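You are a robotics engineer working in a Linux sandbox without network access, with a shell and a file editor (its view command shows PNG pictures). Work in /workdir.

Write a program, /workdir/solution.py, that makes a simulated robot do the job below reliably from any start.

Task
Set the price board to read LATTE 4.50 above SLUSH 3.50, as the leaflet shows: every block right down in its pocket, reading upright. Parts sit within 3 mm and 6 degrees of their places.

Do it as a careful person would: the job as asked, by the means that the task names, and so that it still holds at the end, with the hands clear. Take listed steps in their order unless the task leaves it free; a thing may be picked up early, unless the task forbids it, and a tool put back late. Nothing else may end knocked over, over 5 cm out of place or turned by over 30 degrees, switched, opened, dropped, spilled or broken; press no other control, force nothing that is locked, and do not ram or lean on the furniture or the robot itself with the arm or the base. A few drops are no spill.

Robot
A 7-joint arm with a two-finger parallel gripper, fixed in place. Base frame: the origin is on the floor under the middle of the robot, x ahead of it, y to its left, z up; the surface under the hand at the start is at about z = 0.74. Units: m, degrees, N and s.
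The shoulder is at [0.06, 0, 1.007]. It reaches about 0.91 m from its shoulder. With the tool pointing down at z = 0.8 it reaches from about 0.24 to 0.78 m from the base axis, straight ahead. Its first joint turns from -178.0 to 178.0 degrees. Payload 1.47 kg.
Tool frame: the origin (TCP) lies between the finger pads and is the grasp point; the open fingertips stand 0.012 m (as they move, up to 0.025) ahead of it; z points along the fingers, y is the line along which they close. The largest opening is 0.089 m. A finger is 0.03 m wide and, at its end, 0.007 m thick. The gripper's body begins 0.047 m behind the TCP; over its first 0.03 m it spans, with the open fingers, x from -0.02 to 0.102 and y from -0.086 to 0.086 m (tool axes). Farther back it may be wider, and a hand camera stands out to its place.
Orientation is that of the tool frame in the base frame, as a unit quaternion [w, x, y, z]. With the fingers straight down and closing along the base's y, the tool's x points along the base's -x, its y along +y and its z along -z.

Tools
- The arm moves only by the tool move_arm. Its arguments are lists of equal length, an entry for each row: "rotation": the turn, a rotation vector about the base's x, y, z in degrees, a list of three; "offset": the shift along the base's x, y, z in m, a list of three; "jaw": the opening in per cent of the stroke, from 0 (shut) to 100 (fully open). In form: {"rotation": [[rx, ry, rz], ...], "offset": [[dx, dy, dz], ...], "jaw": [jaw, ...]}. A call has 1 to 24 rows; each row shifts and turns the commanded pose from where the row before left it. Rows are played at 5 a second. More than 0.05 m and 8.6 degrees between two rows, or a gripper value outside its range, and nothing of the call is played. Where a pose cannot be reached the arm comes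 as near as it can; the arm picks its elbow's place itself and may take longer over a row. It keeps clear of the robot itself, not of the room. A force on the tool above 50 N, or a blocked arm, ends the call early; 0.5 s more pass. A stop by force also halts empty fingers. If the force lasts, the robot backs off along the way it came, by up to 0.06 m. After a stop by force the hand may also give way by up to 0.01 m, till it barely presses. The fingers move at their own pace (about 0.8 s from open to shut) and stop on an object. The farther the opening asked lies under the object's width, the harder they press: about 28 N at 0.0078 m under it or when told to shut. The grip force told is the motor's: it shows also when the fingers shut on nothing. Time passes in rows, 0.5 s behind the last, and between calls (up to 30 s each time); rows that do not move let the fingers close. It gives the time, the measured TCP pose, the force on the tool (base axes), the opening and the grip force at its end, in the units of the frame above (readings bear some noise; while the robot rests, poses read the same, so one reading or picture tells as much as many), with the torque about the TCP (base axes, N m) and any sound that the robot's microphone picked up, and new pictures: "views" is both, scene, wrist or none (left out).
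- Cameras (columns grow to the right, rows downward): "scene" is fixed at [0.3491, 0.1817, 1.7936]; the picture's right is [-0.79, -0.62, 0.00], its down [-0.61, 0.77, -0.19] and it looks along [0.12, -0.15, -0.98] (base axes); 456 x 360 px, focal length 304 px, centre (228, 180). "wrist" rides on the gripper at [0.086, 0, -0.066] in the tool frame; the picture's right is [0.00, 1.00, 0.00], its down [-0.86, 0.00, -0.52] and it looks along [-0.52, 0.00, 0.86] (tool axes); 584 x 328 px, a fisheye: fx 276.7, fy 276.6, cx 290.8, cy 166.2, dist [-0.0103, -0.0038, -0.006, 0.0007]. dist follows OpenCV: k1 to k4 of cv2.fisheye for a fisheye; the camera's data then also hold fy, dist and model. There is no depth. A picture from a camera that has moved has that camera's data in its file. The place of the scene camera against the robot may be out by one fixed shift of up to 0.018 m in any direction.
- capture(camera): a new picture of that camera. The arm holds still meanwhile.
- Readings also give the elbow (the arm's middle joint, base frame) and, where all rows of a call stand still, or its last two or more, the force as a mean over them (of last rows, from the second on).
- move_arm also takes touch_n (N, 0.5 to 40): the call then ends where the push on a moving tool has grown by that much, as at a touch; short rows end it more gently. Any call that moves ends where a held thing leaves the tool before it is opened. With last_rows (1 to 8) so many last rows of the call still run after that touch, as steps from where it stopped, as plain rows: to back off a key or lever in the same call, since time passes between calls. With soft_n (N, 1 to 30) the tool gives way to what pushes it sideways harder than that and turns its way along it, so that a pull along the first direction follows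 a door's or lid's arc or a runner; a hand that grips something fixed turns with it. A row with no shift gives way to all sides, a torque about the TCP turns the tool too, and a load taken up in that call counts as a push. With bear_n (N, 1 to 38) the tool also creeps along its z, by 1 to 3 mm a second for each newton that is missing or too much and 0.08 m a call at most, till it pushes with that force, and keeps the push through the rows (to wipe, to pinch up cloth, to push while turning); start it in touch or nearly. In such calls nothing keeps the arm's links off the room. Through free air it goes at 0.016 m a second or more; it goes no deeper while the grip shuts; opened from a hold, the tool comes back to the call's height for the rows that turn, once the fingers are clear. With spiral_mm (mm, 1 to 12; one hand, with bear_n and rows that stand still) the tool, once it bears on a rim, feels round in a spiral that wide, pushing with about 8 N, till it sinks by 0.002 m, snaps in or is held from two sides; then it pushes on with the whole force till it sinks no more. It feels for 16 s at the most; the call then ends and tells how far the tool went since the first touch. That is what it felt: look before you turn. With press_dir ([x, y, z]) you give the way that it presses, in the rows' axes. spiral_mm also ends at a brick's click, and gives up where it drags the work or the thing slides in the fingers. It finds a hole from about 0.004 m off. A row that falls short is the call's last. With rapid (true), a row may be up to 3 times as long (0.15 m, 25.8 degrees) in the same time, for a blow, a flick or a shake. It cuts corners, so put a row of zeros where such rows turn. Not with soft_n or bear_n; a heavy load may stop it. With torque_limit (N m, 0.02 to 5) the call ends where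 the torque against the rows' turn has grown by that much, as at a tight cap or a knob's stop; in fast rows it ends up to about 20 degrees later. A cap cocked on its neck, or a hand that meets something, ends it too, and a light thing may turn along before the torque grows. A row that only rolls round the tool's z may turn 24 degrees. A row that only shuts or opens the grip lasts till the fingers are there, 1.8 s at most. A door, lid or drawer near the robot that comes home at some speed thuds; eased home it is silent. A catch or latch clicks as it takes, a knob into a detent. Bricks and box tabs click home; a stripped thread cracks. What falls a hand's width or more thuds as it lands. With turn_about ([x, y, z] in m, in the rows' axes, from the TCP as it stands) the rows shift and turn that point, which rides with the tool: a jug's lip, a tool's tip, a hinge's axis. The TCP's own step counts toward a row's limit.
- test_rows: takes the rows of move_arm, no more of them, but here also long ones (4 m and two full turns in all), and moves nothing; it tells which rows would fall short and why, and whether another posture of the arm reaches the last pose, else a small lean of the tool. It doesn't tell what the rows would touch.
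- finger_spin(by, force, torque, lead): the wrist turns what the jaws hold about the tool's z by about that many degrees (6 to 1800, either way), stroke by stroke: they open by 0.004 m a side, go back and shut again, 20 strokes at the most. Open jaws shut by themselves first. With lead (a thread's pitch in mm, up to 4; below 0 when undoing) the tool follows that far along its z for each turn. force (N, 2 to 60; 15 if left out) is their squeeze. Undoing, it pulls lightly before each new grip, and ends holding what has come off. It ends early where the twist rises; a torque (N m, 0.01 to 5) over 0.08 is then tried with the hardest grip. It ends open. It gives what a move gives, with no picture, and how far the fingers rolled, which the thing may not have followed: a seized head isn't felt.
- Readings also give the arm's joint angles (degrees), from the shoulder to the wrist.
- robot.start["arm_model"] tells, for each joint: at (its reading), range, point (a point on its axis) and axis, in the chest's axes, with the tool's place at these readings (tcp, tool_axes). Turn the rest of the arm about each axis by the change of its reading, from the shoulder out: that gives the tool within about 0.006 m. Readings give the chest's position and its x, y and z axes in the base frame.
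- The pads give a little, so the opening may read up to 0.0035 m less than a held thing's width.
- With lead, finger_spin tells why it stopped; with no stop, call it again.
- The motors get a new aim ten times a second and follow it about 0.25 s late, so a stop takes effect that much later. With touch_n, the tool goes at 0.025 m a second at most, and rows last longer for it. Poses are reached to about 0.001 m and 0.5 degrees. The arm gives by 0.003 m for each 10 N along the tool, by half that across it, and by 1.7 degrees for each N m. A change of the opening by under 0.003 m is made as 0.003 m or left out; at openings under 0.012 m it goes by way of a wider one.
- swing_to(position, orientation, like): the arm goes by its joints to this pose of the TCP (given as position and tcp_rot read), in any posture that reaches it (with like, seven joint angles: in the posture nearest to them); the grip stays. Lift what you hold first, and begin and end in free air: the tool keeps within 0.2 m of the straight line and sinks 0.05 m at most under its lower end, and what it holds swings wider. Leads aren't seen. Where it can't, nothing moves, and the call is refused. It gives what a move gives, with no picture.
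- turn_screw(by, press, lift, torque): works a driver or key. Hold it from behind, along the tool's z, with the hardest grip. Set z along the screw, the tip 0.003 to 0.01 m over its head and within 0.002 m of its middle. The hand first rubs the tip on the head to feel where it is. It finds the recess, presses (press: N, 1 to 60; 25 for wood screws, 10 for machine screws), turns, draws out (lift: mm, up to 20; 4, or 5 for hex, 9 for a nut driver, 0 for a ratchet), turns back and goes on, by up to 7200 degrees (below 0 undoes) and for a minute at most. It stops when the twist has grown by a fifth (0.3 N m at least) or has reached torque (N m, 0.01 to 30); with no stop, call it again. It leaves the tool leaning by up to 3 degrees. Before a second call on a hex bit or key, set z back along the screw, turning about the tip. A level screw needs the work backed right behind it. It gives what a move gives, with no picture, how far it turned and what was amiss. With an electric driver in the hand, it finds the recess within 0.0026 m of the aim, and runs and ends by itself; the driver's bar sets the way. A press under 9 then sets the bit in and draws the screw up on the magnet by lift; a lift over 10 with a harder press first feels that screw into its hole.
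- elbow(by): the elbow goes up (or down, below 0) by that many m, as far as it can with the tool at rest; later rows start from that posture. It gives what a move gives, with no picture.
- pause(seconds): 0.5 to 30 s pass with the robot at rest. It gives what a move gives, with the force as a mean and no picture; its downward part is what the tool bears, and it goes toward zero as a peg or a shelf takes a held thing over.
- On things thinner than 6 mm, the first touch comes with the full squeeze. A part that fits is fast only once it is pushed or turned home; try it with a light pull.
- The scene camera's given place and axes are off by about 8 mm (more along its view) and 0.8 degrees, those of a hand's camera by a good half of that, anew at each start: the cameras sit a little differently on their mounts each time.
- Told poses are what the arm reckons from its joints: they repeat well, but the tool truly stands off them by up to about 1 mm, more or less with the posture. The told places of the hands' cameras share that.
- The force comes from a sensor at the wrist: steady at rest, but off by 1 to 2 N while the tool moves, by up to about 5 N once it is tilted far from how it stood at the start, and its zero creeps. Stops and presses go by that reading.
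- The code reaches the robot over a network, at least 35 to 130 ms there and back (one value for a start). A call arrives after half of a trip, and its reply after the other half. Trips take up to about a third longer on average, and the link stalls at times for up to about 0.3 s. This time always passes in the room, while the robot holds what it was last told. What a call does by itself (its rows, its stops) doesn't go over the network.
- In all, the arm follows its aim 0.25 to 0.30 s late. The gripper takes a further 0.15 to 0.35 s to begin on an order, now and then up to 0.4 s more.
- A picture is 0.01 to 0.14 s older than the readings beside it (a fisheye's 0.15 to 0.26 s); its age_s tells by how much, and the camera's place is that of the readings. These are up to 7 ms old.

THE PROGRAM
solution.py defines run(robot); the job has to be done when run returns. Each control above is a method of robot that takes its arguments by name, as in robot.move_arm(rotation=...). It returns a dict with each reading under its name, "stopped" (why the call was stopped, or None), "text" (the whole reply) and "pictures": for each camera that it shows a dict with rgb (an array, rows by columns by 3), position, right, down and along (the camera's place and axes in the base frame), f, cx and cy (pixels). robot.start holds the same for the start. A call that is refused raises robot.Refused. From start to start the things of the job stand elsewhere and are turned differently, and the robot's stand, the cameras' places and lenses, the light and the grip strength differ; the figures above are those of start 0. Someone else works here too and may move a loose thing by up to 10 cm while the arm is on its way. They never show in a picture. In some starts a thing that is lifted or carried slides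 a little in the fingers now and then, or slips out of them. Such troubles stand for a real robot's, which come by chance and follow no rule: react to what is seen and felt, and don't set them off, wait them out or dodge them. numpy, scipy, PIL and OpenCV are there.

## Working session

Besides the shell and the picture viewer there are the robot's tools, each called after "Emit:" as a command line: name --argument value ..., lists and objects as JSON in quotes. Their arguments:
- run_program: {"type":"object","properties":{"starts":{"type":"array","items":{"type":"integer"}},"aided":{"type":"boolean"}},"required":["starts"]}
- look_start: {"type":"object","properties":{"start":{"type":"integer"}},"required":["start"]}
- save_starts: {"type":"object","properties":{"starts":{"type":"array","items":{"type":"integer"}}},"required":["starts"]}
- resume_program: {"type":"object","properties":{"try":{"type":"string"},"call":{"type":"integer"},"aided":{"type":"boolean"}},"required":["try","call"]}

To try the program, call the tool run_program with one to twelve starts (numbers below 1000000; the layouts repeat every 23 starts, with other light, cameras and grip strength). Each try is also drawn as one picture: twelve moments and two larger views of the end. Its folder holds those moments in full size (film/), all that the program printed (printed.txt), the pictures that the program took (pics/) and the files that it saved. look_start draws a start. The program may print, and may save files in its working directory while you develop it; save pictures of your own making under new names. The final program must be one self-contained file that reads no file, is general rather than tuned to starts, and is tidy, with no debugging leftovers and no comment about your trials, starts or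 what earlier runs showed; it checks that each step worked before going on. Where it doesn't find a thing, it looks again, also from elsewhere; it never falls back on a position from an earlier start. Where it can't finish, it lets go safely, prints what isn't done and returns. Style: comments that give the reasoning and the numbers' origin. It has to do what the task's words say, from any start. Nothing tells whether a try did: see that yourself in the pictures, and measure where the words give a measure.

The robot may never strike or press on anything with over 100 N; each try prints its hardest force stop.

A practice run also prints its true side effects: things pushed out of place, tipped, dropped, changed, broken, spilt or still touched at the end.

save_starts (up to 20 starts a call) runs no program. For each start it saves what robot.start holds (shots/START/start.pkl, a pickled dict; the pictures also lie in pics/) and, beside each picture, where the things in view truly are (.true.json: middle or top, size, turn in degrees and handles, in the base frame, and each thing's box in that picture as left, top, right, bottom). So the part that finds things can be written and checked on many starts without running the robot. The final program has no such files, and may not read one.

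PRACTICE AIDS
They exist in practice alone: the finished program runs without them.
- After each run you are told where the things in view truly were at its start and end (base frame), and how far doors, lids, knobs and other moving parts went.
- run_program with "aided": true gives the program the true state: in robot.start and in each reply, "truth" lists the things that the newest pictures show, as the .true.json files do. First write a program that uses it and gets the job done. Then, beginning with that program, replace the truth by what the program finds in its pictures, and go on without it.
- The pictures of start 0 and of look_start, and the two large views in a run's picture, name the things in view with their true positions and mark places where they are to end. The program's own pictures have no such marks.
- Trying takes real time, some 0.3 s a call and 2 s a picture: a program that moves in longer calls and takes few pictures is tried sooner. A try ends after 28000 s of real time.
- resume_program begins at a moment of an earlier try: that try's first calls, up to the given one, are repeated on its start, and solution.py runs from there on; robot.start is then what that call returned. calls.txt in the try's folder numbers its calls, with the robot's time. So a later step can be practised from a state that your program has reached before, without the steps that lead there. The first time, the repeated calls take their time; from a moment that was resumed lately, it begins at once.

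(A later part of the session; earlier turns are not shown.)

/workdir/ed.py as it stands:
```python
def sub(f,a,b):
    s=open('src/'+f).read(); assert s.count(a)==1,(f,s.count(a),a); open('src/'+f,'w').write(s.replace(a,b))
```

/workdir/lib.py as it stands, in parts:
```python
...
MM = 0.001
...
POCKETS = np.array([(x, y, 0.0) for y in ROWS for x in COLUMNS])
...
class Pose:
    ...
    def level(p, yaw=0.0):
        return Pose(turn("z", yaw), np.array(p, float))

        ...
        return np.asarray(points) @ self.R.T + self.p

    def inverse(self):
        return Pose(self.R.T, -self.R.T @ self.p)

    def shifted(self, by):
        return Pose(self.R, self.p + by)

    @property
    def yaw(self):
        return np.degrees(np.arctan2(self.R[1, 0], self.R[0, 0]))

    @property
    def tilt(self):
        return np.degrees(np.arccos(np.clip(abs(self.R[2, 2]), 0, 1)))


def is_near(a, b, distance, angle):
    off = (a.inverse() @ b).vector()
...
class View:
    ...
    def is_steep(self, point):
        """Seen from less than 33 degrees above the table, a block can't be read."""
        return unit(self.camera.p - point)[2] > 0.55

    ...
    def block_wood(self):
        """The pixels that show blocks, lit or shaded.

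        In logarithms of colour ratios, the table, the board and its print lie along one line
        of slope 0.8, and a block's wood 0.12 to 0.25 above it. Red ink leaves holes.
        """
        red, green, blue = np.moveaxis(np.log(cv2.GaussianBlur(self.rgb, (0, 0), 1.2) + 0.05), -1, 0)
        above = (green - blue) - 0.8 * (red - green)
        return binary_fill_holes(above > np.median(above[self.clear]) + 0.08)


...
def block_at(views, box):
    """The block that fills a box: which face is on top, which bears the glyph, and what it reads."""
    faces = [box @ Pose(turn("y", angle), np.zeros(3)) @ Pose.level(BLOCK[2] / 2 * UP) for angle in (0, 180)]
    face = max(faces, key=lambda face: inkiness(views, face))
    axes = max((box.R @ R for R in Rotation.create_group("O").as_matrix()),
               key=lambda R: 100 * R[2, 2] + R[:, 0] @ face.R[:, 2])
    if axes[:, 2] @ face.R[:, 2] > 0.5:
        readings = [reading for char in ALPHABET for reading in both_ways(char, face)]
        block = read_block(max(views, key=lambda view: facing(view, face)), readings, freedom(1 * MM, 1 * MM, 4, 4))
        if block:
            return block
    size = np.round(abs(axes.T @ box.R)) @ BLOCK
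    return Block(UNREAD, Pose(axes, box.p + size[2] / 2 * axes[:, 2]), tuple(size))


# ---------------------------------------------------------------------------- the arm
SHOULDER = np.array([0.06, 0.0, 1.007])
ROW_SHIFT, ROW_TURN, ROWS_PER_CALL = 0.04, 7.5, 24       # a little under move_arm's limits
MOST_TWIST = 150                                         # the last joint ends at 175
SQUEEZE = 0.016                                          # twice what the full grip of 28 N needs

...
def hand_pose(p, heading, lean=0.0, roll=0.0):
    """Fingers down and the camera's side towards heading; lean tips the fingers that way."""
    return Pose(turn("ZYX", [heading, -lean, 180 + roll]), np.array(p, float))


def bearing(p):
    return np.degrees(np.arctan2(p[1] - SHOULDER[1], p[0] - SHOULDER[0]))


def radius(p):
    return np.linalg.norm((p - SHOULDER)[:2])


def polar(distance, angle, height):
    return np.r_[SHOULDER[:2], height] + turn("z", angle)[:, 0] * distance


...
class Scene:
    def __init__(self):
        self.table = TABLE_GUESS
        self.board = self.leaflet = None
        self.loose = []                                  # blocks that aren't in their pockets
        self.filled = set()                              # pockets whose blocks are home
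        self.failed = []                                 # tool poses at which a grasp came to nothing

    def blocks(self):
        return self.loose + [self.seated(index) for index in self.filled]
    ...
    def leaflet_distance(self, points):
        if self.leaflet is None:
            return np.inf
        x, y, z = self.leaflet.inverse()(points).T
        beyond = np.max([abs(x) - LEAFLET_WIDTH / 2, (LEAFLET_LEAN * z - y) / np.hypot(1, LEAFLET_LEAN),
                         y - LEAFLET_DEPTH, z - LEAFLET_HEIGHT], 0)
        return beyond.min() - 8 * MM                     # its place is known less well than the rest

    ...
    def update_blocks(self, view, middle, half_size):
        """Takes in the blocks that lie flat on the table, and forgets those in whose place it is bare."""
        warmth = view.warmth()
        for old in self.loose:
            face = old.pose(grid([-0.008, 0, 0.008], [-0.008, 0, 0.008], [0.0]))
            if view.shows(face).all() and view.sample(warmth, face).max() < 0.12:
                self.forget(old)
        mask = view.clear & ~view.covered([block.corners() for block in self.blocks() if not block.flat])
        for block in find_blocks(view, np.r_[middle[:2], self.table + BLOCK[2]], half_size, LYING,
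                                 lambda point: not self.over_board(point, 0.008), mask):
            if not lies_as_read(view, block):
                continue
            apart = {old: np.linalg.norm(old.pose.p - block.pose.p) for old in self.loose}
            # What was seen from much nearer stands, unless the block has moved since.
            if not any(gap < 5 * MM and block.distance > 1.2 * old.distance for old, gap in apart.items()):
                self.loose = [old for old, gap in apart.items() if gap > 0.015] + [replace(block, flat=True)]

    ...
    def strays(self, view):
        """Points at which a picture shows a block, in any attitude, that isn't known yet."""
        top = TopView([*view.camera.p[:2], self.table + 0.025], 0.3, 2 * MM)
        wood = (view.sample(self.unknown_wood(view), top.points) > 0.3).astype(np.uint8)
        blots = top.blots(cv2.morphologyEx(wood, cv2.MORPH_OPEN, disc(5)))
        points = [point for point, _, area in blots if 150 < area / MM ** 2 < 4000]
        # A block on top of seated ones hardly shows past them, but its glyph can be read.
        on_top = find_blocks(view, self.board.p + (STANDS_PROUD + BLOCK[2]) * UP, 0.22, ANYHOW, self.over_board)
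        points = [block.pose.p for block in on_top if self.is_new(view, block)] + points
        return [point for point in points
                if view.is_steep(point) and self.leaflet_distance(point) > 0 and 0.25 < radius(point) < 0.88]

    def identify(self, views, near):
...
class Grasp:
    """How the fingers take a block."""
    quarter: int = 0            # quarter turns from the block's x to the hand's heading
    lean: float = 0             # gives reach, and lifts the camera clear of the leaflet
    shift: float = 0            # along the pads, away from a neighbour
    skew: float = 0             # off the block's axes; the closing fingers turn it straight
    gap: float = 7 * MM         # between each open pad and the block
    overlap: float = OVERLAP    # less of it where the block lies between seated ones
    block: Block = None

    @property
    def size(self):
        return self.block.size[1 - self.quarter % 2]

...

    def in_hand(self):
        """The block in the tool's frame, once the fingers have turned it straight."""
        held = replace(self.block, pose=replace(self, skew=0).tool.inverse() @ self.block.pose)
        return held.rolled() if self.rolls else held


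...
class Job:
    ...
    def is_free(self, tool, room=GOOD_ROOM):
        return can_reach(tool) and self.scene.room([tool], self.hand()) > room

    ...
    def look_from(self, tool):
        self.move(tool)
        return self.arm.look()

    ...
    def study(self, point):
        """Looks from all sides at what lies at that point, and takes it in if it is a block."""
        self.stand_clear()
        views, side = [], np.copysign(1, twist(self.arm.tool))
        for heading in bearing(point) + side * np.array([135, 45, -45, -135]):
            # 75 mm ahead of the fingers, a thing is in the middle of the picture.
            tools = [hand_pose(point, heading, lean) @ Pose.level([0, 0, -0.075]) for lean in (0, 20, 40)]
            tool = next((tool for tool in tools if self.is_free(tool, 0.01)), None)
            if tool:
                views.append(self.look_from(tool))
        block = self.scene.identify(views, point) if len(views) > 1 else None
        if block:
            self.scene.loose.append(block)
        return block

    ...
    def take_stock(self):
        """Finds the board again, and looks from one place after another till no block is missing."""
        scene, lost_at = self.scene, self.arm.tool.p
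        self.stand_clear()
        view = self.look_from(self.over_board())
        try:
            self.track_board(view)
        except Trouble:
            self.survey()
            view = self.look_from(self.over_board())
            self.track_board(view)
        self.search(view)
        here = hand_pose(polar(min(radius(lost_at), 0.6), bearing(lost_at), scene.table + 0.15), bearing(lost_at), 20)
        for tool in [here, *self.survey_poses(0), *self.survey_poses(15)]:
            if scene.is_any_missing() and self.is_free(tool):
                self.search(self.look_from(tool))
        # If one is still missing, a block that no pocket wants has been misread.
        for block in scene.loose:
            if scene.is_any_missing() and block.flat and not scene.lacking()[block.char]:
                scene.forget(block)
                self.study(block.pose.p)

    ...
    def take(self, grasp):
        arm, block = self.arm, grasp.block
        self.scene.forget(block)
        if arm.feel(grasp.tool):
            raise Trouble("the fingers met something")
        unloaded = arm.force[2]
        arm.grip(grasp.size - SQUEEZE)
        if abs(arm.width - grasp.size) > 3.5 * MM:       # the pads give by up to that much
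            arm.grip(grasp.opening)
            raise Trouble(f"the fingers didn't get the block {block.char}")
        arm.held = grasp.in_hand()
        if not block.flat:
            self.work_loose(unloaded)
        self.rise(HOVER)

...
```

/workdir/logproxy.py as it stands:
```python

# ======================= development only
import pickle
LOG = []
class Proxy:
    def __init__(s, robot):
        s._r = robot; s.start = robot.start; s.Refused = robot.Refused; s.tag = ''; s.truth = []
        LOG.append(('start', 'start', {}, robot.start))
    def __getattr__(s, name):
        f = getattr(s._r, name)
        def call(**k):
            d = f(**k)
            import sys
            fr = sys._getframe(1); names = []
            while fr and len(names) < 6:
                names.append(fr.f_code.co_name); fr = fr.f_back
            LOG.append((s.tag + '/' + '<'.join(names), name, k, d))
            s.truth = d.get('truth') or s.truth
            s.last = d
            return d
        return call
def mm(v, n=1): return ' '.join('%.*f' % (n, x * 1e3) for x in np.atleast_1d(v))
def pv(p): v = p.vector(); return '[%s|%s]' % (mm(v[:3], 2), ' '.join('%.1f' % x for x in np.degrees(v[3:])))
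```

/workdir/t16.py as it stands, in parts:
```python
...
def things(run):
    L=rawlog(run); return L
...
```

```bash
cd /workdir && python3 - <<'E'
from ed import sub
sub('d_view.py','''        of slope 0.8, and a block's wood 0.12 to 0.25 above it. Red ink leaves holes.
''','''        of slope 0.8, and a block's wood 0.12 to 0.25 above it, as do green things. Red ink leaves holes.
''')
sub('d_view.py','''binary_fill_holes(above > np.median(above[self.clear]) + 0.08)''','''binary_fill_holes((above > np.median(above[self.clear]) + 0.08) & (red > green - 0.04))''')
sub('h_scene.py','''        self.failed = []                                 # tool poses at which a grasp came to nothing
''','''        self.failed = []                                 # tool poses at which a grasp came to nothing
        self.places = []                                 # all points at which a block has been seen
''')
sub('h_scene.py','''            apart = {old''','''            self.places.append(block.pose.p)
            apart = {old''')
sub('h_scene.py','''        return [point for point in points
                if view.is_steep(point) and self.leaflet_distance(point) > 0 and 0.25 < radius(point) < 0.88]
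''','''        # No block gets 0.2 m from where the work is; out there the table ends, and other furniture stands.
        places = np.vstack([*self.places, self.board(POCKETS)])
        return [point for point in points if np.linalg.norm(places - point, axis=1).min() < 0.2
                and view.is_steep(point) and self.leaflet_distance(point) > 0 and 0.25 < radius(point) < 0.88]
''')
sub('j_job.py','''        for heading in bearing(point) + side * np.array([135, 45, -45, -135]):
            # 75 mm ahead of the fingers, a thing is in the middle of the picture.
            tools = [hand_pose(point, heading, lean) @ Pose.level([0, 0, -0.075]) for lean in (0, 20, 40)]
            tool = next((tool for tool in tools if self.is_free(tool, 0.01)), None)
''','''        for aside in side * np.array([135, 45, -45, -135]):
            # 75 mm ahead of the fingers, a thing is in the middle of the picture. To see one that
            # lies far off, the hand has to lean, point more outwards and stay farther back.
            tools = [hand_pose(point, bearing(point) + share * aside, lean) @ Pose.level([0, 0, -back])
                     for share, lean, back in ((1, 0, 0.075), (1, 20, 0.075), (1, 40, 0.075), (0.5, 50, 0.12))]
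            tool = next((tool for tool in tools if self.is_free(tool, 0.01)), None)
''')
sub('j_job.py','''        if block:
            self.scene.loose.append(block)
        return block

    def search(self, view):
        """Takes in the blocks that a picture shows, and studies wood that they don't account for."""
        scene = self.scene
        scene.update_blocks(view, view.camera.p, 0.36)
        studied = []
''','''        if block:
            self.scene.loose.append(block)
        elif views:                                      # for one that lies face up, one picture does
            self.scene.update_blocks(views[-1], point, 0.06)
        return block

    def search(self, view, studied):
        """Takes in the blocks that a picture shows, and studies other wood at points not yet studied."""
        scene = self.scene
        scene.update_blocks(view, view.camera.p, 0.36)
''')
sub('j_job.py','''        scene, lost_at = self.scene, self.arm.tool.p
''','''        scene, lost_at, studied = self.scene, self.arm.tool.p, []
''')
sub('j_job.py','''        self.search(view)
        here = hand_pose(polar(min(radius(lost_at), 0.6), bearing(lost_at), scene.table + 0.15), bearing(lost_at), 20)
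''','''        self.search(view, studied)
        here = hand_pose(polar(min(radius(lost_at), 0.6), bearing(lost_at), scene.table + 0.15), bearing(lost_at),
                         20 if radius(lost_at) < 0.7 else 50)
''')
sub('j_job.py','self.search(self.look_from(tool))','self.search(self.look_from(tool), studied)')
sub('j_job.py','''            self.search(view)
            raise''','''            self.search(view, [])
            raise''')
sub('i_plan.py','''    @property
    def opening(self):
        skew, other = np.radians(abs(self.skew)), self.block.size[self.quarter % 2]
        return round(self.size * np.cos(skew) + other * np.sin(skew) + 2 * self.gap, 3)
''','''    @property
    def span(self):
        """The block's width between the pads, as it lies."""
        skew, other = np.radians(abs(self.skew)), self.block.size[self.quarter % 2]
        return self.size * np.cos(skew) + other * np.sin(skew)

    @property
    def opening(self):
        return round(self.span + 2 * self.gap, 3)
''')
sub('i_plan.py','''    def in_hand(self):
        """The block in the tool's frame, once the fingers have turned it straight."""
        held = replace(self.block, pose=replace(self, skew=0).tool.inverse() @ self.block.pose)
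''','''    def in_hand(self, width):
        """The block in the tool's frame; the width tells whether the fingers have turned it straight."""
        grasp = replace(self, skew=0) if width < (self.size + self.span) / 2 else self
        held = replace(self.block, pose=grasp.tool.inverse() @ self.block.pose)
''')
sub('i_plan.py',"# off the block's axes; the closing fingers turn it straight","# off the block's axes; mostly the closing fingers turn it straight")
sub('j_job.py','''        if abs(arm.width - grasp.size) > 3.5 * MM:       # the pads give by up to that much
''','''        if not grasp.size - 3.5 * MM < arm.width < grasp.span + 3.5 * MM:        # the pads give by that much
''')
sub('j_job.py','grasp.in_hand()','grasp.in_hand(arm.width)')
E
grep -n "in_hand\|self.search(" src/*.py devrun.py; sed -n '/def study/,/def press_if_placed/p' src/j_job.py; sh build.sh; awk 'length>120' lib.py
```

```text
src/i_plan.py:70:    def in_hand(self, width):
src/j_job.py:184:        self.search(view, studied)
src/j_job.py:189:                self.search(self.look_from(tool), studied)
src/j_job.py:222:            self.search(view, [])
src/j_job.py:262:        arm.held = grasp.in_hand(arm.width)
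    def study(self, point):
        """Looks from all sides at what lies at that point, and takes it in if it is a block."""
        self.stand_clear()
        views, side = [], np.copysign(1, twist(self.arm.tool))
        for aside in side * np.array([135, 45, -45, -135]):
            # 75 mm ahead of the fingers, a thing is in the middle of the picture. To see one that
            # lies far off, the hand has to lean, point more outwards and stay farther back.
            tools = [hand_pose(point, bearing(point) + share * aside, lean) @ Pose.level([0, 0, -back])
                     for share, lean, back in ((1, 0, 0.075), (1, 20, 0.075), (1, 40, 0.075), (0.5, 50, 0.12))]
            tool = next((tool for tool in tools if self.is_free(tool, 0.01)), None)
            if tool:
                views.append(self.look_from(tool))
        block = self.scene.identify(views, point) if len(views) > 1 else None
        if block:
            self.scene.loose.append(block)
        elif views:                                      # for one that lies face up, one picture does
            self.scene.update_blocks(views[-1], point, 0.06)
        return block

    def search(self, view, studied):
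        """Takes in the blocks that a picture shows, and studies other wood at points not yet studied."""
        scene = self.scene
        scene.update_blocks(view, view.camera.p, 0.36)
        while scene.is_any_missing():
            points = [point for point in scene.strays(view)
                      if all(np.linalg.norm(point - other) > 0.025 for other in studied)]
            if not points:
                return
            studied.append(points[0])
            block = self.study(points[0])
            if block:
                self.press_if_placed(block)

    def press_if_placed(self, block):
```

```bash
cd /workdir && ls && ls src && wc -l src/*.py && cat mkdev.sh build.sh && diff -r src src_v4 | head -300
```

```text
F.pkl
build.sh
cal0.pkl
cal1.py
cl.py
contours.pkl
data.py
dev.py
devrun.py
ed.py
exp1.py
exp2.py
exp3.py
exp4.py
exp5.py
faces.pkl
feas.py
final_v1.py
final_v2.py
glyphs.pkl
leaflets.pkl
lib.py
logproxy.py
mc.pkl
mkdev.sh
mounts.pkl
pics
runs
shots
solution.py
src
src_v1
src_v2
src_v3
src_v4
start0
t1.py
t10.py
t11.py
t12.py
t13.py
t14.py
t15.py
t16.py
t17.py
t18.py
t19.py
t2.py
t20.py
t21.py
t22.py
t23.py
t24.py
t25.py
t26.py
t27.py
t28.py
t29.py
t3.py
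t30.py
t31.py
t32.py
t33.py
t34.py
t35.py
t36.py
t37.py
t38.py
t39.py
t4.py
t5.py
t6.py
t7.py
t8.py
t9.py
trk.py
v
zeros.pkl
a_head.py
a_iglyphs.py
b_geom.py
c_hand.py
d_view.py
e_board.py
f_blocks.py
f_fallen.py
g_arm.py
h_scene.py
i_plan.py
j_job.py
   43 src/a_head.py
   29 src/a_iglyphs.py
   78 src/b_geom.py
   38 src/c_hand.py
  232 src/d_view.py
  109 src/e_board.py
  175 src/f_blocks.py
   81 src/f_fallen.py
  155 src/g_arm.py
  137 src/h_scene.py
  152 src/i_plan.py
  482 src/j_job.py
 1711 total
sh build.sh && cat lib.py logproxy.py devrun.py > solution.py && echo "DROP=${1:-0}; LEANS=${2:-[0]}; SEED=${3:-0}; MOST_TROUBLES=${4:-25}; MOST_STEPS=6*MOST_TROUBLES; $5" >> solution.py && python -c "import solution"
cat src/[a-z]_*.py > ${1:-lib.py}
diff -r src/d_view.py src_v4/d_view.py
61c61
<         of slope 0.8, and a block's wood 0.12 to 0.25 above it, as do green things. Red ink leaves holes.
---
>         of slope 0.8, and a block's wood 0.12 to 0.25 above it. Red ink leaves holes.
65c65
<         return binary_fill_holes((above > np.median(above[self.clear]) + 0.08) & (red > green - 0.04))
---
>         return binary_fill_holes(above > np.median(above[self.clear]) + 0.08)
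diff -r src/h_scene.py src_v4/h_scene.py
29d28
<         self.places = []                                 # all points at which a block has been seen
98d96
<             self.places.append(block.pose.p)
118,121c116,117
<         # No block gets 0.2 m from where the work is; out there the table ends, and other furniture stands.
<         places = np.vstack([*self.places, self.board(POCKETS)])
<         return [point for point in points if np.linalg.norm(places - point, axis=1).min() < 0.2
<                 and view.is_steep(point) and self.leaflet_distance(point) > 0 and 0.25 < radius(point) < 0.88]
---
>         return [point for point in points
>                 if view.is_steep(point) and self.leaflet_distance(point) > 0 and 0.25 < radius(point) < 0.88]
diff -r src/i_plan.py src_v4/i_plan.py
15c15
<     skew: float = 0             # off the block's axes; mostly the closing fingers turn it straight
---
>     skew: float = 0             # off the block's axes; the closing fingers turn it straight
25,30d24
<     def span(self):
<         """The block's width between the pads, as it lies."""
<         skew, other = np.radians(abs(self.skew)), self.block.size[self.quarter % 2]
<         return self.size * np.cos(skew) + other * np.sin(skew)
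< 
<     @property
32c26,27
<         return round(self.span + 2 * self.gap, 3)
---
>         skew, other = np.radians(abs(self.skew)), self.block.size[self.quarter % 2]
>         return round(self.size * np.cos(skew) + other * np.sin(skew) + 2 * self.gap, 3)
70,73c65,67
<     def in_hand(self, width):
<         """The block in the tool's frame; the width tells whether the fingers have turned it straight."""
<         grasp = replace(self, skew=0) if width < (self.size + self.span) / 2 else self
<         held = replace(self.block, pose=grasp.tool.inverse() @ self.block.pose)
---
>     def in_hand(self):
>         """The block in the tool's frame, once the fingers have turned it straight."""
>         held = replace(self.block, pose=replace(self, skew=0).tool.inverse() @ self.block.pose)
diff -r src/j_job.py src_v4/j_job.py
131,135c131,133
<         for aside in side * np.array([135, 45, -45, -135]):
<             # 75 mm ahead of the fingers, a thing is in the middle of the picture. To see one that
<             # lies far off, the hand has to lean, point more outwards and stay farther back.
<             tools = [hand_pose(point, bearing(point) + share * aside, lean) @ Pose.level([0, 0, -back])
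<                      for share, lean, back in ((1, 0, 0.075), (1, 20, 0.075), (1, 40, 0.075), (0.5, 50, 0.12))]
---
>         for heading in bearing(point) + side * np.array([135, 45, -45, -135]):
>             # 75 mm ahead of the fingers, a thing is in the middle of the picture.
>             tools = [hand_pose(point, heading, lean) @ Pose.level([0, 0, -0.075]) for lean in (0, 20, 40)]
142,143d139
<         elif views:                                      # for one that lies face up, one picture does
<             self.scene.update_blocks(views[-1], point, 0.06)
146,147c142,143
<     def search(self, view, studied):
<         """Takes in the blocks that a picture shows, and studies other wood at points not yet studied."""
---
>     def search(self, view):
>         """Takes in the blocks that a picture shows, and studies wood that they don't account for."""
149a146
>         studied = []
175c172
<         scene, lost_at, studied = self.scene, self.arm.tool.p, []
---
>         scene, lost_at = self.scene, self.arm.tool.p
184,186c181,182
<         self.search(view, studied)
<         here = hand_pose(polar(min(radius(lost_at), 0.6), bearing(lost_at), scene.table + 0.15), bearing(lost_at),
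<                          20 if radius(lost_at) < 0.7 else 50)
---
>         self.search(view)
>         here = hand_pose(polar(min(radius(lost_at), 0.6), bearing(lost_at), scene.table + 0.15), bearing(lost_at), 20)
189c185
<                 self.search(self.look_from(tool), studied)
---
>                 self.search(self.look_from(tool))
222c218
<             self.search(view, [])
---
>             self.search(view)
259c255
<         if not grasp.size - 3.5 * MM < arm.width < grasp.span + 3.5 * MM:        # the pads give by that much
---
>         if abs(arm.width - grasp.size) > 3.5 * MM:       # the pads give by up to that much
262c258
<         arm.held = grasp.in_hand(arm.width)
---
>         arm.held = grasp.in_hand()
```

```bash
cd /workdir && cat src/a_head.py src/b_geom.py src/c_hand.py src/g_arm.py src/h_scene.py
```

```text
"""Sets the price board to read LATTE 4.50 above SLUSH 3.50.

The blocks are a push fit with about 1 mm of lead-in, which is finer than either the
hand camera's mounting or the arm's reckoning. So the camera is first calibrated on the
board, and each block is aimed from one picture that shows both the held block and its
pocket, in which those errors cancel. A block is pushed in, let go, pressed right down with
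the fingertips and looked at. A block that has slipped or been moved is searched for, and
rolled face up if need be.

Lengths are in metres and angles in degrees, unless a name or comment says otherwise.
"""
from collections import Counter
from contextlib import suppress
from dataclasses import dataclass, replace
from functools import lru_cache
from itertools import product

import cv2
import numpy as np
from scipy.ndimage import binary_fill_holes, gaussian_filter1d
from scipy.optimize import least_squares
from scipy.spatial.transform import Rotation

MM = 0.001
UP = np.array([0.0, 0.0, 1.0])

# ------------------------------------------------------------------------- the things
# Sizes were measured in top views made from hand-camera pictures, depths by touch.
# A thing's own frame lies in the middle of its top face: x along the reading
# direction, y towards the head of the letters, z up.
TABLE_GUESS = 0.74                                  # the task's figure; felt at the start
BLOCK = np.array([28, 38, 18]) * MM
BOARD = np.array([390, 160, 22]) * MM
POCKET = np.array([30, 40, 7]) * MM
COLUMNS = np.array([-164.4, -123.4, -82.3, -41.3, -0.3, 70.5, 123.5, 164.5]) * MM
ROWS = np.array([42, -26]) * MM
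TEXT = "LATTE450" + "SLUSH350"                      # "$" and "." are printed on the board
POCKETS = np.array([(x, y, 0.0) for y in ROWS for x in COLUMNS])
DOLLARS = np.array([(41.5 * MM, y, 0.0) for y in ROWS])
STANDS_PROUD = BLOCK[2] - POCKET[2]                 # a seated block's top over the board's
LEAFLET_WIDTH, LEAFLET_DEPTH, LEAFLET_HEIGHT = 0.42, 0.195, 0.265
LEAFLET_LEAN = 0.50                                 # its face recedes so much per metre up


# --------------------------------------------------------------------------- geometry
def wrap(angle):
    return (angle + 180.0) % 360.0 - 180.0


def unit(v):
    return v / (np.linalg.norm(v, axis=-1, keepdims=True) + 1e-12)


def turn(axis, angle):
    return Rotation.from_euler(axis, angle, degrees=True).as_matrix()


@dataclass
class Pose:
    R: np.ndarray
    p: np.ndarray

    @staticmethod
    def level(p, yaw=0.0):
        return Pose(turn("z", yaw), np.array(p, float))

    @staticmethod
    def from_vector(v):
        """From a shift and a rotation vector in radians."""
        return Pose(cv2.Rodrigues(np.array(v[3:], float))[0], np.array(v[:3], float))

    def vector(self):
        return np.r_[self.p, Rotation.from_matrix(self.R).as_rotvec()]

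    def __matmul__(self, other):
        return Pose(self.R @ other.R, self.R @ other.p + self.p)

    def __call__(self, points):
        return np.asarray(points) @ self.R.T + self.p

    def inverse(self):
        return Pose(self.R.T, -self.R.T @ self.p)

    def shifted(self, by):
        return Pose(self.R, self.p + by)

    @property
    def yaw(self):
        return np.degrees(np.arctan2(self.R[1, 0], self.R[0, 0]))

    @property
    def tilt(self):
        return np.degrees(np.arccos(np.clip(abs(self.R[2, 2]), 0, 1)))


def is_near(a, b, distance, angle):
    off = (a.inverse() @ b).vector()
    return np.linalg.norm(off[:3]) < distance and np.degrees(np.linalg.norm(off[3:])) < angle


def grid(*axes):
    """All combinations of the given coordinates, as rows."""
    return np.stack(np.meshgrid(*axes, indexing="ij"), -1).reshape(-1, len(axes))


def box_corners(size, margin=0.0):
    x, y = size[0] / 2 + margin, size[1] / 2 + margin
    return grid([-x, x], [-y, y], [-size[2], margin])


def box_distance(points, size):
    """From points in a box's own frame to the box; below 0 inside it."""
    beyond = abs(points + [0, 0, size[2] / 2]) - np.asarray(size) / 2
    return np.linalg.norm(np.maximum(beyond, 0), axis=-1) + np.minimum(beyond.max(-1), 0)


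def box_surface(xs, ys, zs, step):
    """Points at most step apart on the faces of the box between those bounds."""
    points = grid(*(np.linspace(*ends, int(np.ceil(np.ptp(ends) / step)) + 1) for ends in (xs, ys, zs)))
    return points[((points == points.min(0)) | (points == points.max(0))).any(1)]


# --------------------------------------------------------------------------- the hand
STROKE = 0.089
FINGER_WIDTH, FINGER_THICKNESS = 0.030, 0.007


def tip_length(width):
    """How far the fingertips stand ahead of the TCP; they swing on links. Felt on the table."""
    return np.interp(width, [0, 0.028, 0.038, 0.045, 0.053, 0.07, 0.089],
                     [0.0243, 0.0249, 0.0241, 0.0234, 0.0223, 0.0185, 0.012])


def finger_outlines(width):
    """Convex solids in the tool frame that cover the fingers in a picture, with some margin."""
    inner, tip = width / 2 - 2 * MM, tip_length(width)
    solids = []
    for side in (1, -1):
        pad = grid([-0.017, 0.017], [inner, inner + 0.0125], [tip + 2 * MM, tip - 0.04])
        knuckle = grid([-0.017, 0.018], [inner, inner + 0.018], [tip - 0.015, tip - 0.06])
        link = np.vstack([grid([-0.017, 0.021], [inner, inner + 0.024], [tip - 0.036]),
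                          grid([-0.017, 0.021], [inner, 0.075], [-0.05])])
        solids += [part * [1, side, 1] for part in (pad, knuckle, link)]
    return solids


@lru_cache
def hand_points(width):
    """Points on the fingers (as pictures show them), camera, body and wrist (as the task tells)."""
    inner, tip, across = width / 2, tip_length(width), (-FINGER_WIDTH / 2, FINGER_WIDTH / 2)
    finger = np.vstack([box_surface(across, (inner, inner + FINGER_THICKNESS), (tip - 0.016, tip), 0.004),
                        box_surface(across, (inner, inner + 0.012), (tip - 0.04, tip - 0.016), 0.006),
                        box_surface((-0.02, 0.02), (inner, inner + 0.024), (tip - 0.05, tip - 0.038), 0.01),
                        box_surface((-0.02, 0.02), (inner, inner + 0.042), (-0.077, tip - 0.05), 0.015)])
    camera = box_surface((0.06, 0.102), (-0.03, 0.03), (-0.11, -0.047), 0.015)
    body = box_surface((-0.04, 0.04), (-0.06, 0.06), (-0.14, -0.077), 0.015)
    wrist = box_surface((-0.05, 0.05), (-0.05, 0.05), (-0.3, -0.14), 0.035)
    return np.vstack([finger, finger * [1, -1, 1], camera, body, wrist])


# ---------------------------------------------------------------------------- the arm
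SHOULDER = np.array([0.06, 0.0, 1.007])
ROW_SHIFT, ROW_TURN, ROWS_PER_CALL = 0.04, 7.5, 24       # a little under move_arm's limits
MOST_TWIST = 150                                         # the last joint ends at 175
SQUEEZE = 0.016                                          # twice what the full grip of 28 N needs


class Trouble(Exception):
    """A step didn't work; the job goes on from what a new look shows."""


def hand_pose(p, heading, lean=0.0, roll=0.0):
    """Fingers down and the camera's side towards heading; lean tips the fingers that way."""
    return Pose(turn("ZYX", [heading, -lean, 180 + roll]), np.array(p, float))


def bearing(p):
    return np.degrees(np.arctan2(p[1] - SHOULDER[1], p[0] - SHOULDER[0]))


def radius(p):
    return np.linalg.norm((p - SHOULDER)[:2])


def polar(distance, angle, height):
    return np.r_[SHOULDER[:2], height] + turn("z", angle)[:, 0] * distance


def twist(tool):
    """The heading against the arm's own direction: about what the last joint has to turn."""
    return wrap(tool.yaw - bearing(tool.p))


def angles(tool):
    """Heading, lean and roll. The heading is unwrapped as the last joint has it."""
    _, pitch, roll = Rotation.from_matrix(tool.R).as_euler("ZYX", degrees=True)
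    return np.array([bearing(tool.p) + twist(tool), -pitch, wrap(roll - 180)])


def reach_to_spare(tool):
    """By the arm's model: 0.649 from shoulder to wrist, which is 0.247 back and 0.076 aside."""
    wrist = tool([0, 0, -0.247]) - SHOULDER
    along = wrist @ tool.R[:, 2]
    return 0.649 - np.hypot(along, np.linalg.norm(np.cross(wrist, tool.R[:, 2])) - 0.076)


def can_reach(tool):
    return reach_to_spare(tool) > 6 * MM and radius(tool.p) > 0.22 and abs(twist(tool)) < MOST_TWIST


def path(stops, step=ROW_SHIFT):
    """Poses a row apart on straight lines through the stops, without the first."""
    poses = []
    for start, end in zip(stops, stops[1:]):
        first, last = np.r_[start.p, angles(start)], np.r_[end.p, angles(end)]
        change = np.linalg.norm((last - first).reshape(2, 3), axis=1)
        count = int(max(change[0] / step, change[1] / ROW_TURN)) + 1
        poses += [hand_pose(at[:3], *at[3:]) for at in np.linspace(first, last, count + 1)[1:]]
    return poses


class Arm:
    """The robot's calls in terms of poses. Each move starts from the measured pose."""

    def __init__(self, robot):
        self.robot = robot
        self.mount = Pose.level([0, 0, 0])
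        self.opening = STROKE
        self.held = None                                 # a Block, with its pose in the tool
        self.note(robot.start)

    def call(self, control, **arguments):
        try:
            reply = control(**arguments)
        except self.robot.Refused as refusal:
            raise Trouble(f"refused: {refusal}") from refusal
        self.note(reply)
        if self.held and self.width < self.opening + SQUEEZE / 2:
            self.held = None
            raise Trouble("the block slipped out of the fingers")
        if self.stopped and "left the tool" in self.stopped:
            raise Trouble("the block gave way in the fingers")
        return reply

    def note(self, reply):
        w, x, y, z = reply["tcp_rot"]
        self.tool = Pose(Rotation.from_quat([x, y, z, w]).as_matrix(), np.array(reply["position"]))
        self.width, self.force, self.stopped = reply["width"], np.array(reply["force"]), reply["stopped"]
        # Long ways leave the elbow to one side or the wrist bent over, with joints near their ends.
        self.is_wound = abs(reply["joint angles"][2]) > 60 or abs(reply["joint angles"][4]) > 90

    def play(self, poses, still=0, **options):
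        """Plays a row for each pose, then still ones; ends at the first call that is stopped."""
        rows = [(Rotation.from_matrix(b.R @ a.R.T).as_rotvec(degrees=True).tolist(), (b.p - a.p).tolist())
                for a, b in zip([self.tool] + poses, poses)] + [([0, 0, 0], [0, 0, 0])] * still
        for k in range(0, len(rows), ROWS_PER_CALL):
            rotation, offset = map(list, zip(*rows[k:k + ROWS_PER_CALL]))
            reply = self.call(self.robot.move_arm, rotation=rotation, offset=offset,
                              jaw=[100 * self.opening / STROKE] * len(offset), **options)
            if self.stopped:
                break
        return reply

    def go(self, *stops, within=2.5 * MM):
        """Through free air. A move ends about 0.5 mm off; another one halves that."""
        for way in (stops, stops[-1:], stops[-1:]):
            self.play(path([self.tool, *way]), still=2)
            if self.stopped:
                raise Trouble(self.stopped)
            miss = (stops[-1].inverse() @ self.tool).vector()
            if np.linalg.norm(miss[:2]) < within and abs(miss[2]) < 2 * MM and max(abs(miss[3:])) < 0.03:
                return
        if np.linalg.norm(miss[:3]) > 4 * MM or max(abs(miss[3:])) > 0.05:
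            raise Trouble("a pose is out of reach")

    def feel(self, target, beyond=None, force=4.0):
        """To target and then gently on to beyond; tells whether it touched on the way.

        The sensor is up to 2 N off while the hand moves.
        """
        self.play(path([self.tool, target]) + (path([target, beyond], 2 * MM) if beyond else []), touch_n=force)
        return bool(self.stopped)

    def push(self, force):
        """Straight down, and eases off again.

        The arm gives by about 0.6 mm for each newton, and not in line: aimed straight
        down it would also shove the board outwards with half that force.
        """
        inwards = -turn("z", bearing(self.tool.p))[:, 0]
        return self.feel(self.tool.shifted(0.039 * unit(0.2 * inwards - UP)), force=force)

    def grip(self, opening):
        self.opening = opening
        self.play([], still=1)

    def release(self):
        """By 6 mm a side, which fits between the rows of the board."""
        self.held = None
        self.grip(min(self.width + 0.012, STROKE))

    def unwind(self):
        """Into the posture that leaves every joint most room. The swing is made high over the table."""
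        rest = hand_pose([0.45, 0.05, 1.0], 0)
        self.play([Pose(self.tool.R, p) for p in np.linspace(self.tool.p, rest.p, ROWS_PER_CALL)])
        x, y, z, w = Rotation.from_matrix(rest.R).as_quat()
        self.call(self.robot.swing_to, position=rest.p.tolist(), orientation=[w, x, y, z],
                  like=[0, 0, 0, 100, 0, 80, 0])

    def look(self):
        """The hand creeps for a second after a move, and a picture is 0.2 s older than its pose."""
        picture = self.play([], still=1, views="wrist")["pictures"]["wrist"]
        return View(picture, self.tool, self.width, self.mount)


# ------------------------------------------------------------------ what stands where
LYING = freedom(3 * MM, 1 * MM, 0.2, 4)                  # a block flat on the table


def lies_as_read(view, block):
    """One that lies higher or aslant is told by a free fit, which is good to 1 % and 5 degrees."""
    free = fit_block(view, block.char, block.pose, freedom(0.02, 0.02, 12, 5), (3, 2, 2, 1.5)).pose
    return np.linalg.norm(free.p - view.camera.p) > 0.97 * block.distance and free.tilt < 12


def way_up(views, block):
    """The block's pose or the half-turned one, whichever fits the pictures that show it better."""
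    views = [view for view in views if read_block(view, [(block.char, block.pose)], LYING)]

    def misfit(reading):
        return sum(fit_block(view, *reading, LYING, (4, 3, 2, 1.5)).misfit for view in views)

    return min(both_ways(block.char, block.pose), key=misfit)[1]


class Scene:
    def __init__(self):
        self.table = TABLE_GUESS
        self.board = self.leaflet = None
        self.loose = []                                  # blocks that aren't in their pockets
        self.filled = set()                              # pockets whose blocks are home
        self.failed = []                                 # tool poses at which a grasp came to nothing
        self.places = []                                 # all points at which a block has been seen

    def blocks(self):
        return self.loose + [self.seated(index) for index in self.filled]

    def seated(self, index):
        return Block(TEXT[index], pocket_pose(self.board, index))

    def leaflet_distance(self, points):
        if self.leaflet is None:
            return np.inf
        x, y, z = self.leaflet.inverse()(points).T
        beyond = np.max([abs(x) - LEAFLET_WIDTH / 2, (LEAFLET_LEAN * z - y) / np.hypot(1, LEAFLET_LEAN),
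                         y - LEAFLET_DEPTH, z - LEAFLET_HEIGHT], 0)
        return beyond.min() - 8 * MM                     # its place is known less well than the rest

    def clearance(self, points, but=None):
        """The least distance from points to all that is known, but for one loose block."""
        least = min(points[:, 2].min() - self.table, self.leaflet_distance(points))
        low = points[points[:, 2] < self.table + 0.1]
        boxes = [(self.board, BOARD)] + [(block.pose, block.size) for block in self.blocks() if block is not but]
        for pose, size in boxes:
            near = low[(abs(low[:, :2] - pose.p[:2]) < max(size) / 2 + 0.04).all(1)]
            if len(near):
                least = min(least, box_distance(pose.inverse()(near), size).min())
        return least

    def room(self, poses, points, but=None):
        """The least clearance of points that ride with the tool through poses."""
        return self.clearance(np.vstack([pose(points) for pose in poses]), but)

    def over_board(self, point, margin=0.0):
        return (abs(self.board.inverse()(point))[:2] < BOARD[:2] / 2 + margin).all()

    def free_pockets(self, char):
        """The empty pockets for a character, save those that a fallen block is in the way of."""
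        fallen = [block.pose.p for block in self.loose if block.pose.p[2] > self.board.p[2] + 3 * MM]
        return [index for index, wanted in enumerate(TEXT) if wanted == char and index not in self.filled
                and all(np.linalg.norm(p - pocket_pose(self.board, index).p) > 0.08 for p in fallen)]

    def lacking(self):
        return Counter(char for index, char in enumerate(TEXT) if index not in self.filled)

    def is_any_missing(self):
        """Whether a block is neither home nor known to lie somewhere."""
        known = Counter(block.char for block in self.loose)
        return sum((self.lacking() - known).values()) > known[UNREAD]

    def is_new(self, view, block):
        """Unless one of its kind is known on that line of sight; a picture tells distance poorly."""
        sight = unit(block.pose.p - view.camera.p)
        return all(np.linalg.norm(np.cross(old.pose.p - view.camera.p, sight)) > 0.01
                   for old in self.blocks() if old.char == block.char)

    def forget(self, block):
        self.loose = [other for other in self.loose if other is not block]

    def update_blocks(self, view, middle, half_size):
        """Takes in the blocks that lie flat on the table, and forgets those in whose place it is bare."""
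        warmth = view.warmth()
        for old in self.loose:
            face = old.pose(grid([-0.008, 0, 0.008], [-0.008, 0, 0.008], [0.0]))
            if view.shows(face).all() and view.sample(warmth, face).max() < 0.12:
                self.forget(old)
        mask = view.clear & ~view.covered([block.corners() for block in self.blocks() if not block.flat])
        for block in find_blocks(view, np.r_[middle[:2], self.table + BLOCK[2]], half_size, LYING,
                                 lambda point: not self.over_board(point, 0.008), mask):
            if not lies_as_read(view, block):
                continue
            self.places.append(block.pose.p)
            apart = {old: np.linalg.norm(old.pose.p - block.pose.p) for old in self.loose}
            # What was seen from much nearer stands, unless the block has moved since.
            if not any(gap < 5 * MM and block.distance > 1.2 * old.distance for old, gap in apart.items()):
                self.loose = [old for old, gap in apart.items() if gap > 0.015] + [replace(block, flat=True)]

    def unknown_wood(self, view):
        """+1 where a picture shows a block's wood, -1 where it doesn't, 0 on known blocks and fingers."""
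        known = view.covered([block.corners(2 * MM) for block in self.blocks()])
        return (np.where(view.block_wood(), 1, -1) * (view.clear & ~known)).astype(np.float32)

    def strays(self, view):
        """Points at which a picture shows a block, in any attitude, that isn't known yet."""
        top = TopView([*view.camera.p[:2], self.table + 0.025], 0.3, 2 * MM)
        wood = (view.sample(self.unknown_wood(view), top.points) > 0.3).astype(np.uint8)
        blots = top.blots(cv2.morphologyEx(wood, cv2.MORPH_OPEN, disc(5)))
        points = [point for point, _, area in blots if 150 < area / MM ** 2 < 4000]
        # A block on top of seated ones hardly shows past them, but its glyph can be read.
        on_top = find_blocks(view, self.board.p + (STANDS_PROUD + BLOCK[2]) * UP, 0.22, ANYHOW, self.over_board)
        points = [block.pose.p for block in on_top if self.is_new(view, block)] + points
        # No block gets 0.2 m from where the work is; out there the table ends, and other furniture stands.
        places = np.vstack([*self.places, self.board(POCKETS)])
        return [point for point in points if np.linalg.norm(places - point, axis=1).min() < 0.2
                and view.is_steep(point) and self.leaflet_distance(point) > 0 and 0.25 < radius(point) < 0.88]

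    def identify(self, views, near):
        """The block that several pictures show near that point, however it lies; or None."""
        block = read_from_views(views, near, self.is_new)
        if block is None:
            box = fit_outline(views, [self.unknown_wood(view) for view in views], near)
            block = box and block_at(views, box)
        if block is None:
            return None
        # An outline leaves the tilt open by 10 degrees; one that leans on something has over 25.
        middle = block.pose(-block.size[2] / 2 * UP)
        if block.pose.tilt > 18 or middle[2] - block.size[2] / 2 > self.table + 5 * MM:
            return block
        level = Pose.level([*middle[:2], self.table + block.size[2]], block.pose.yaw)
        return replace(block, pose=level, flat=block.char != UNREAD)
```

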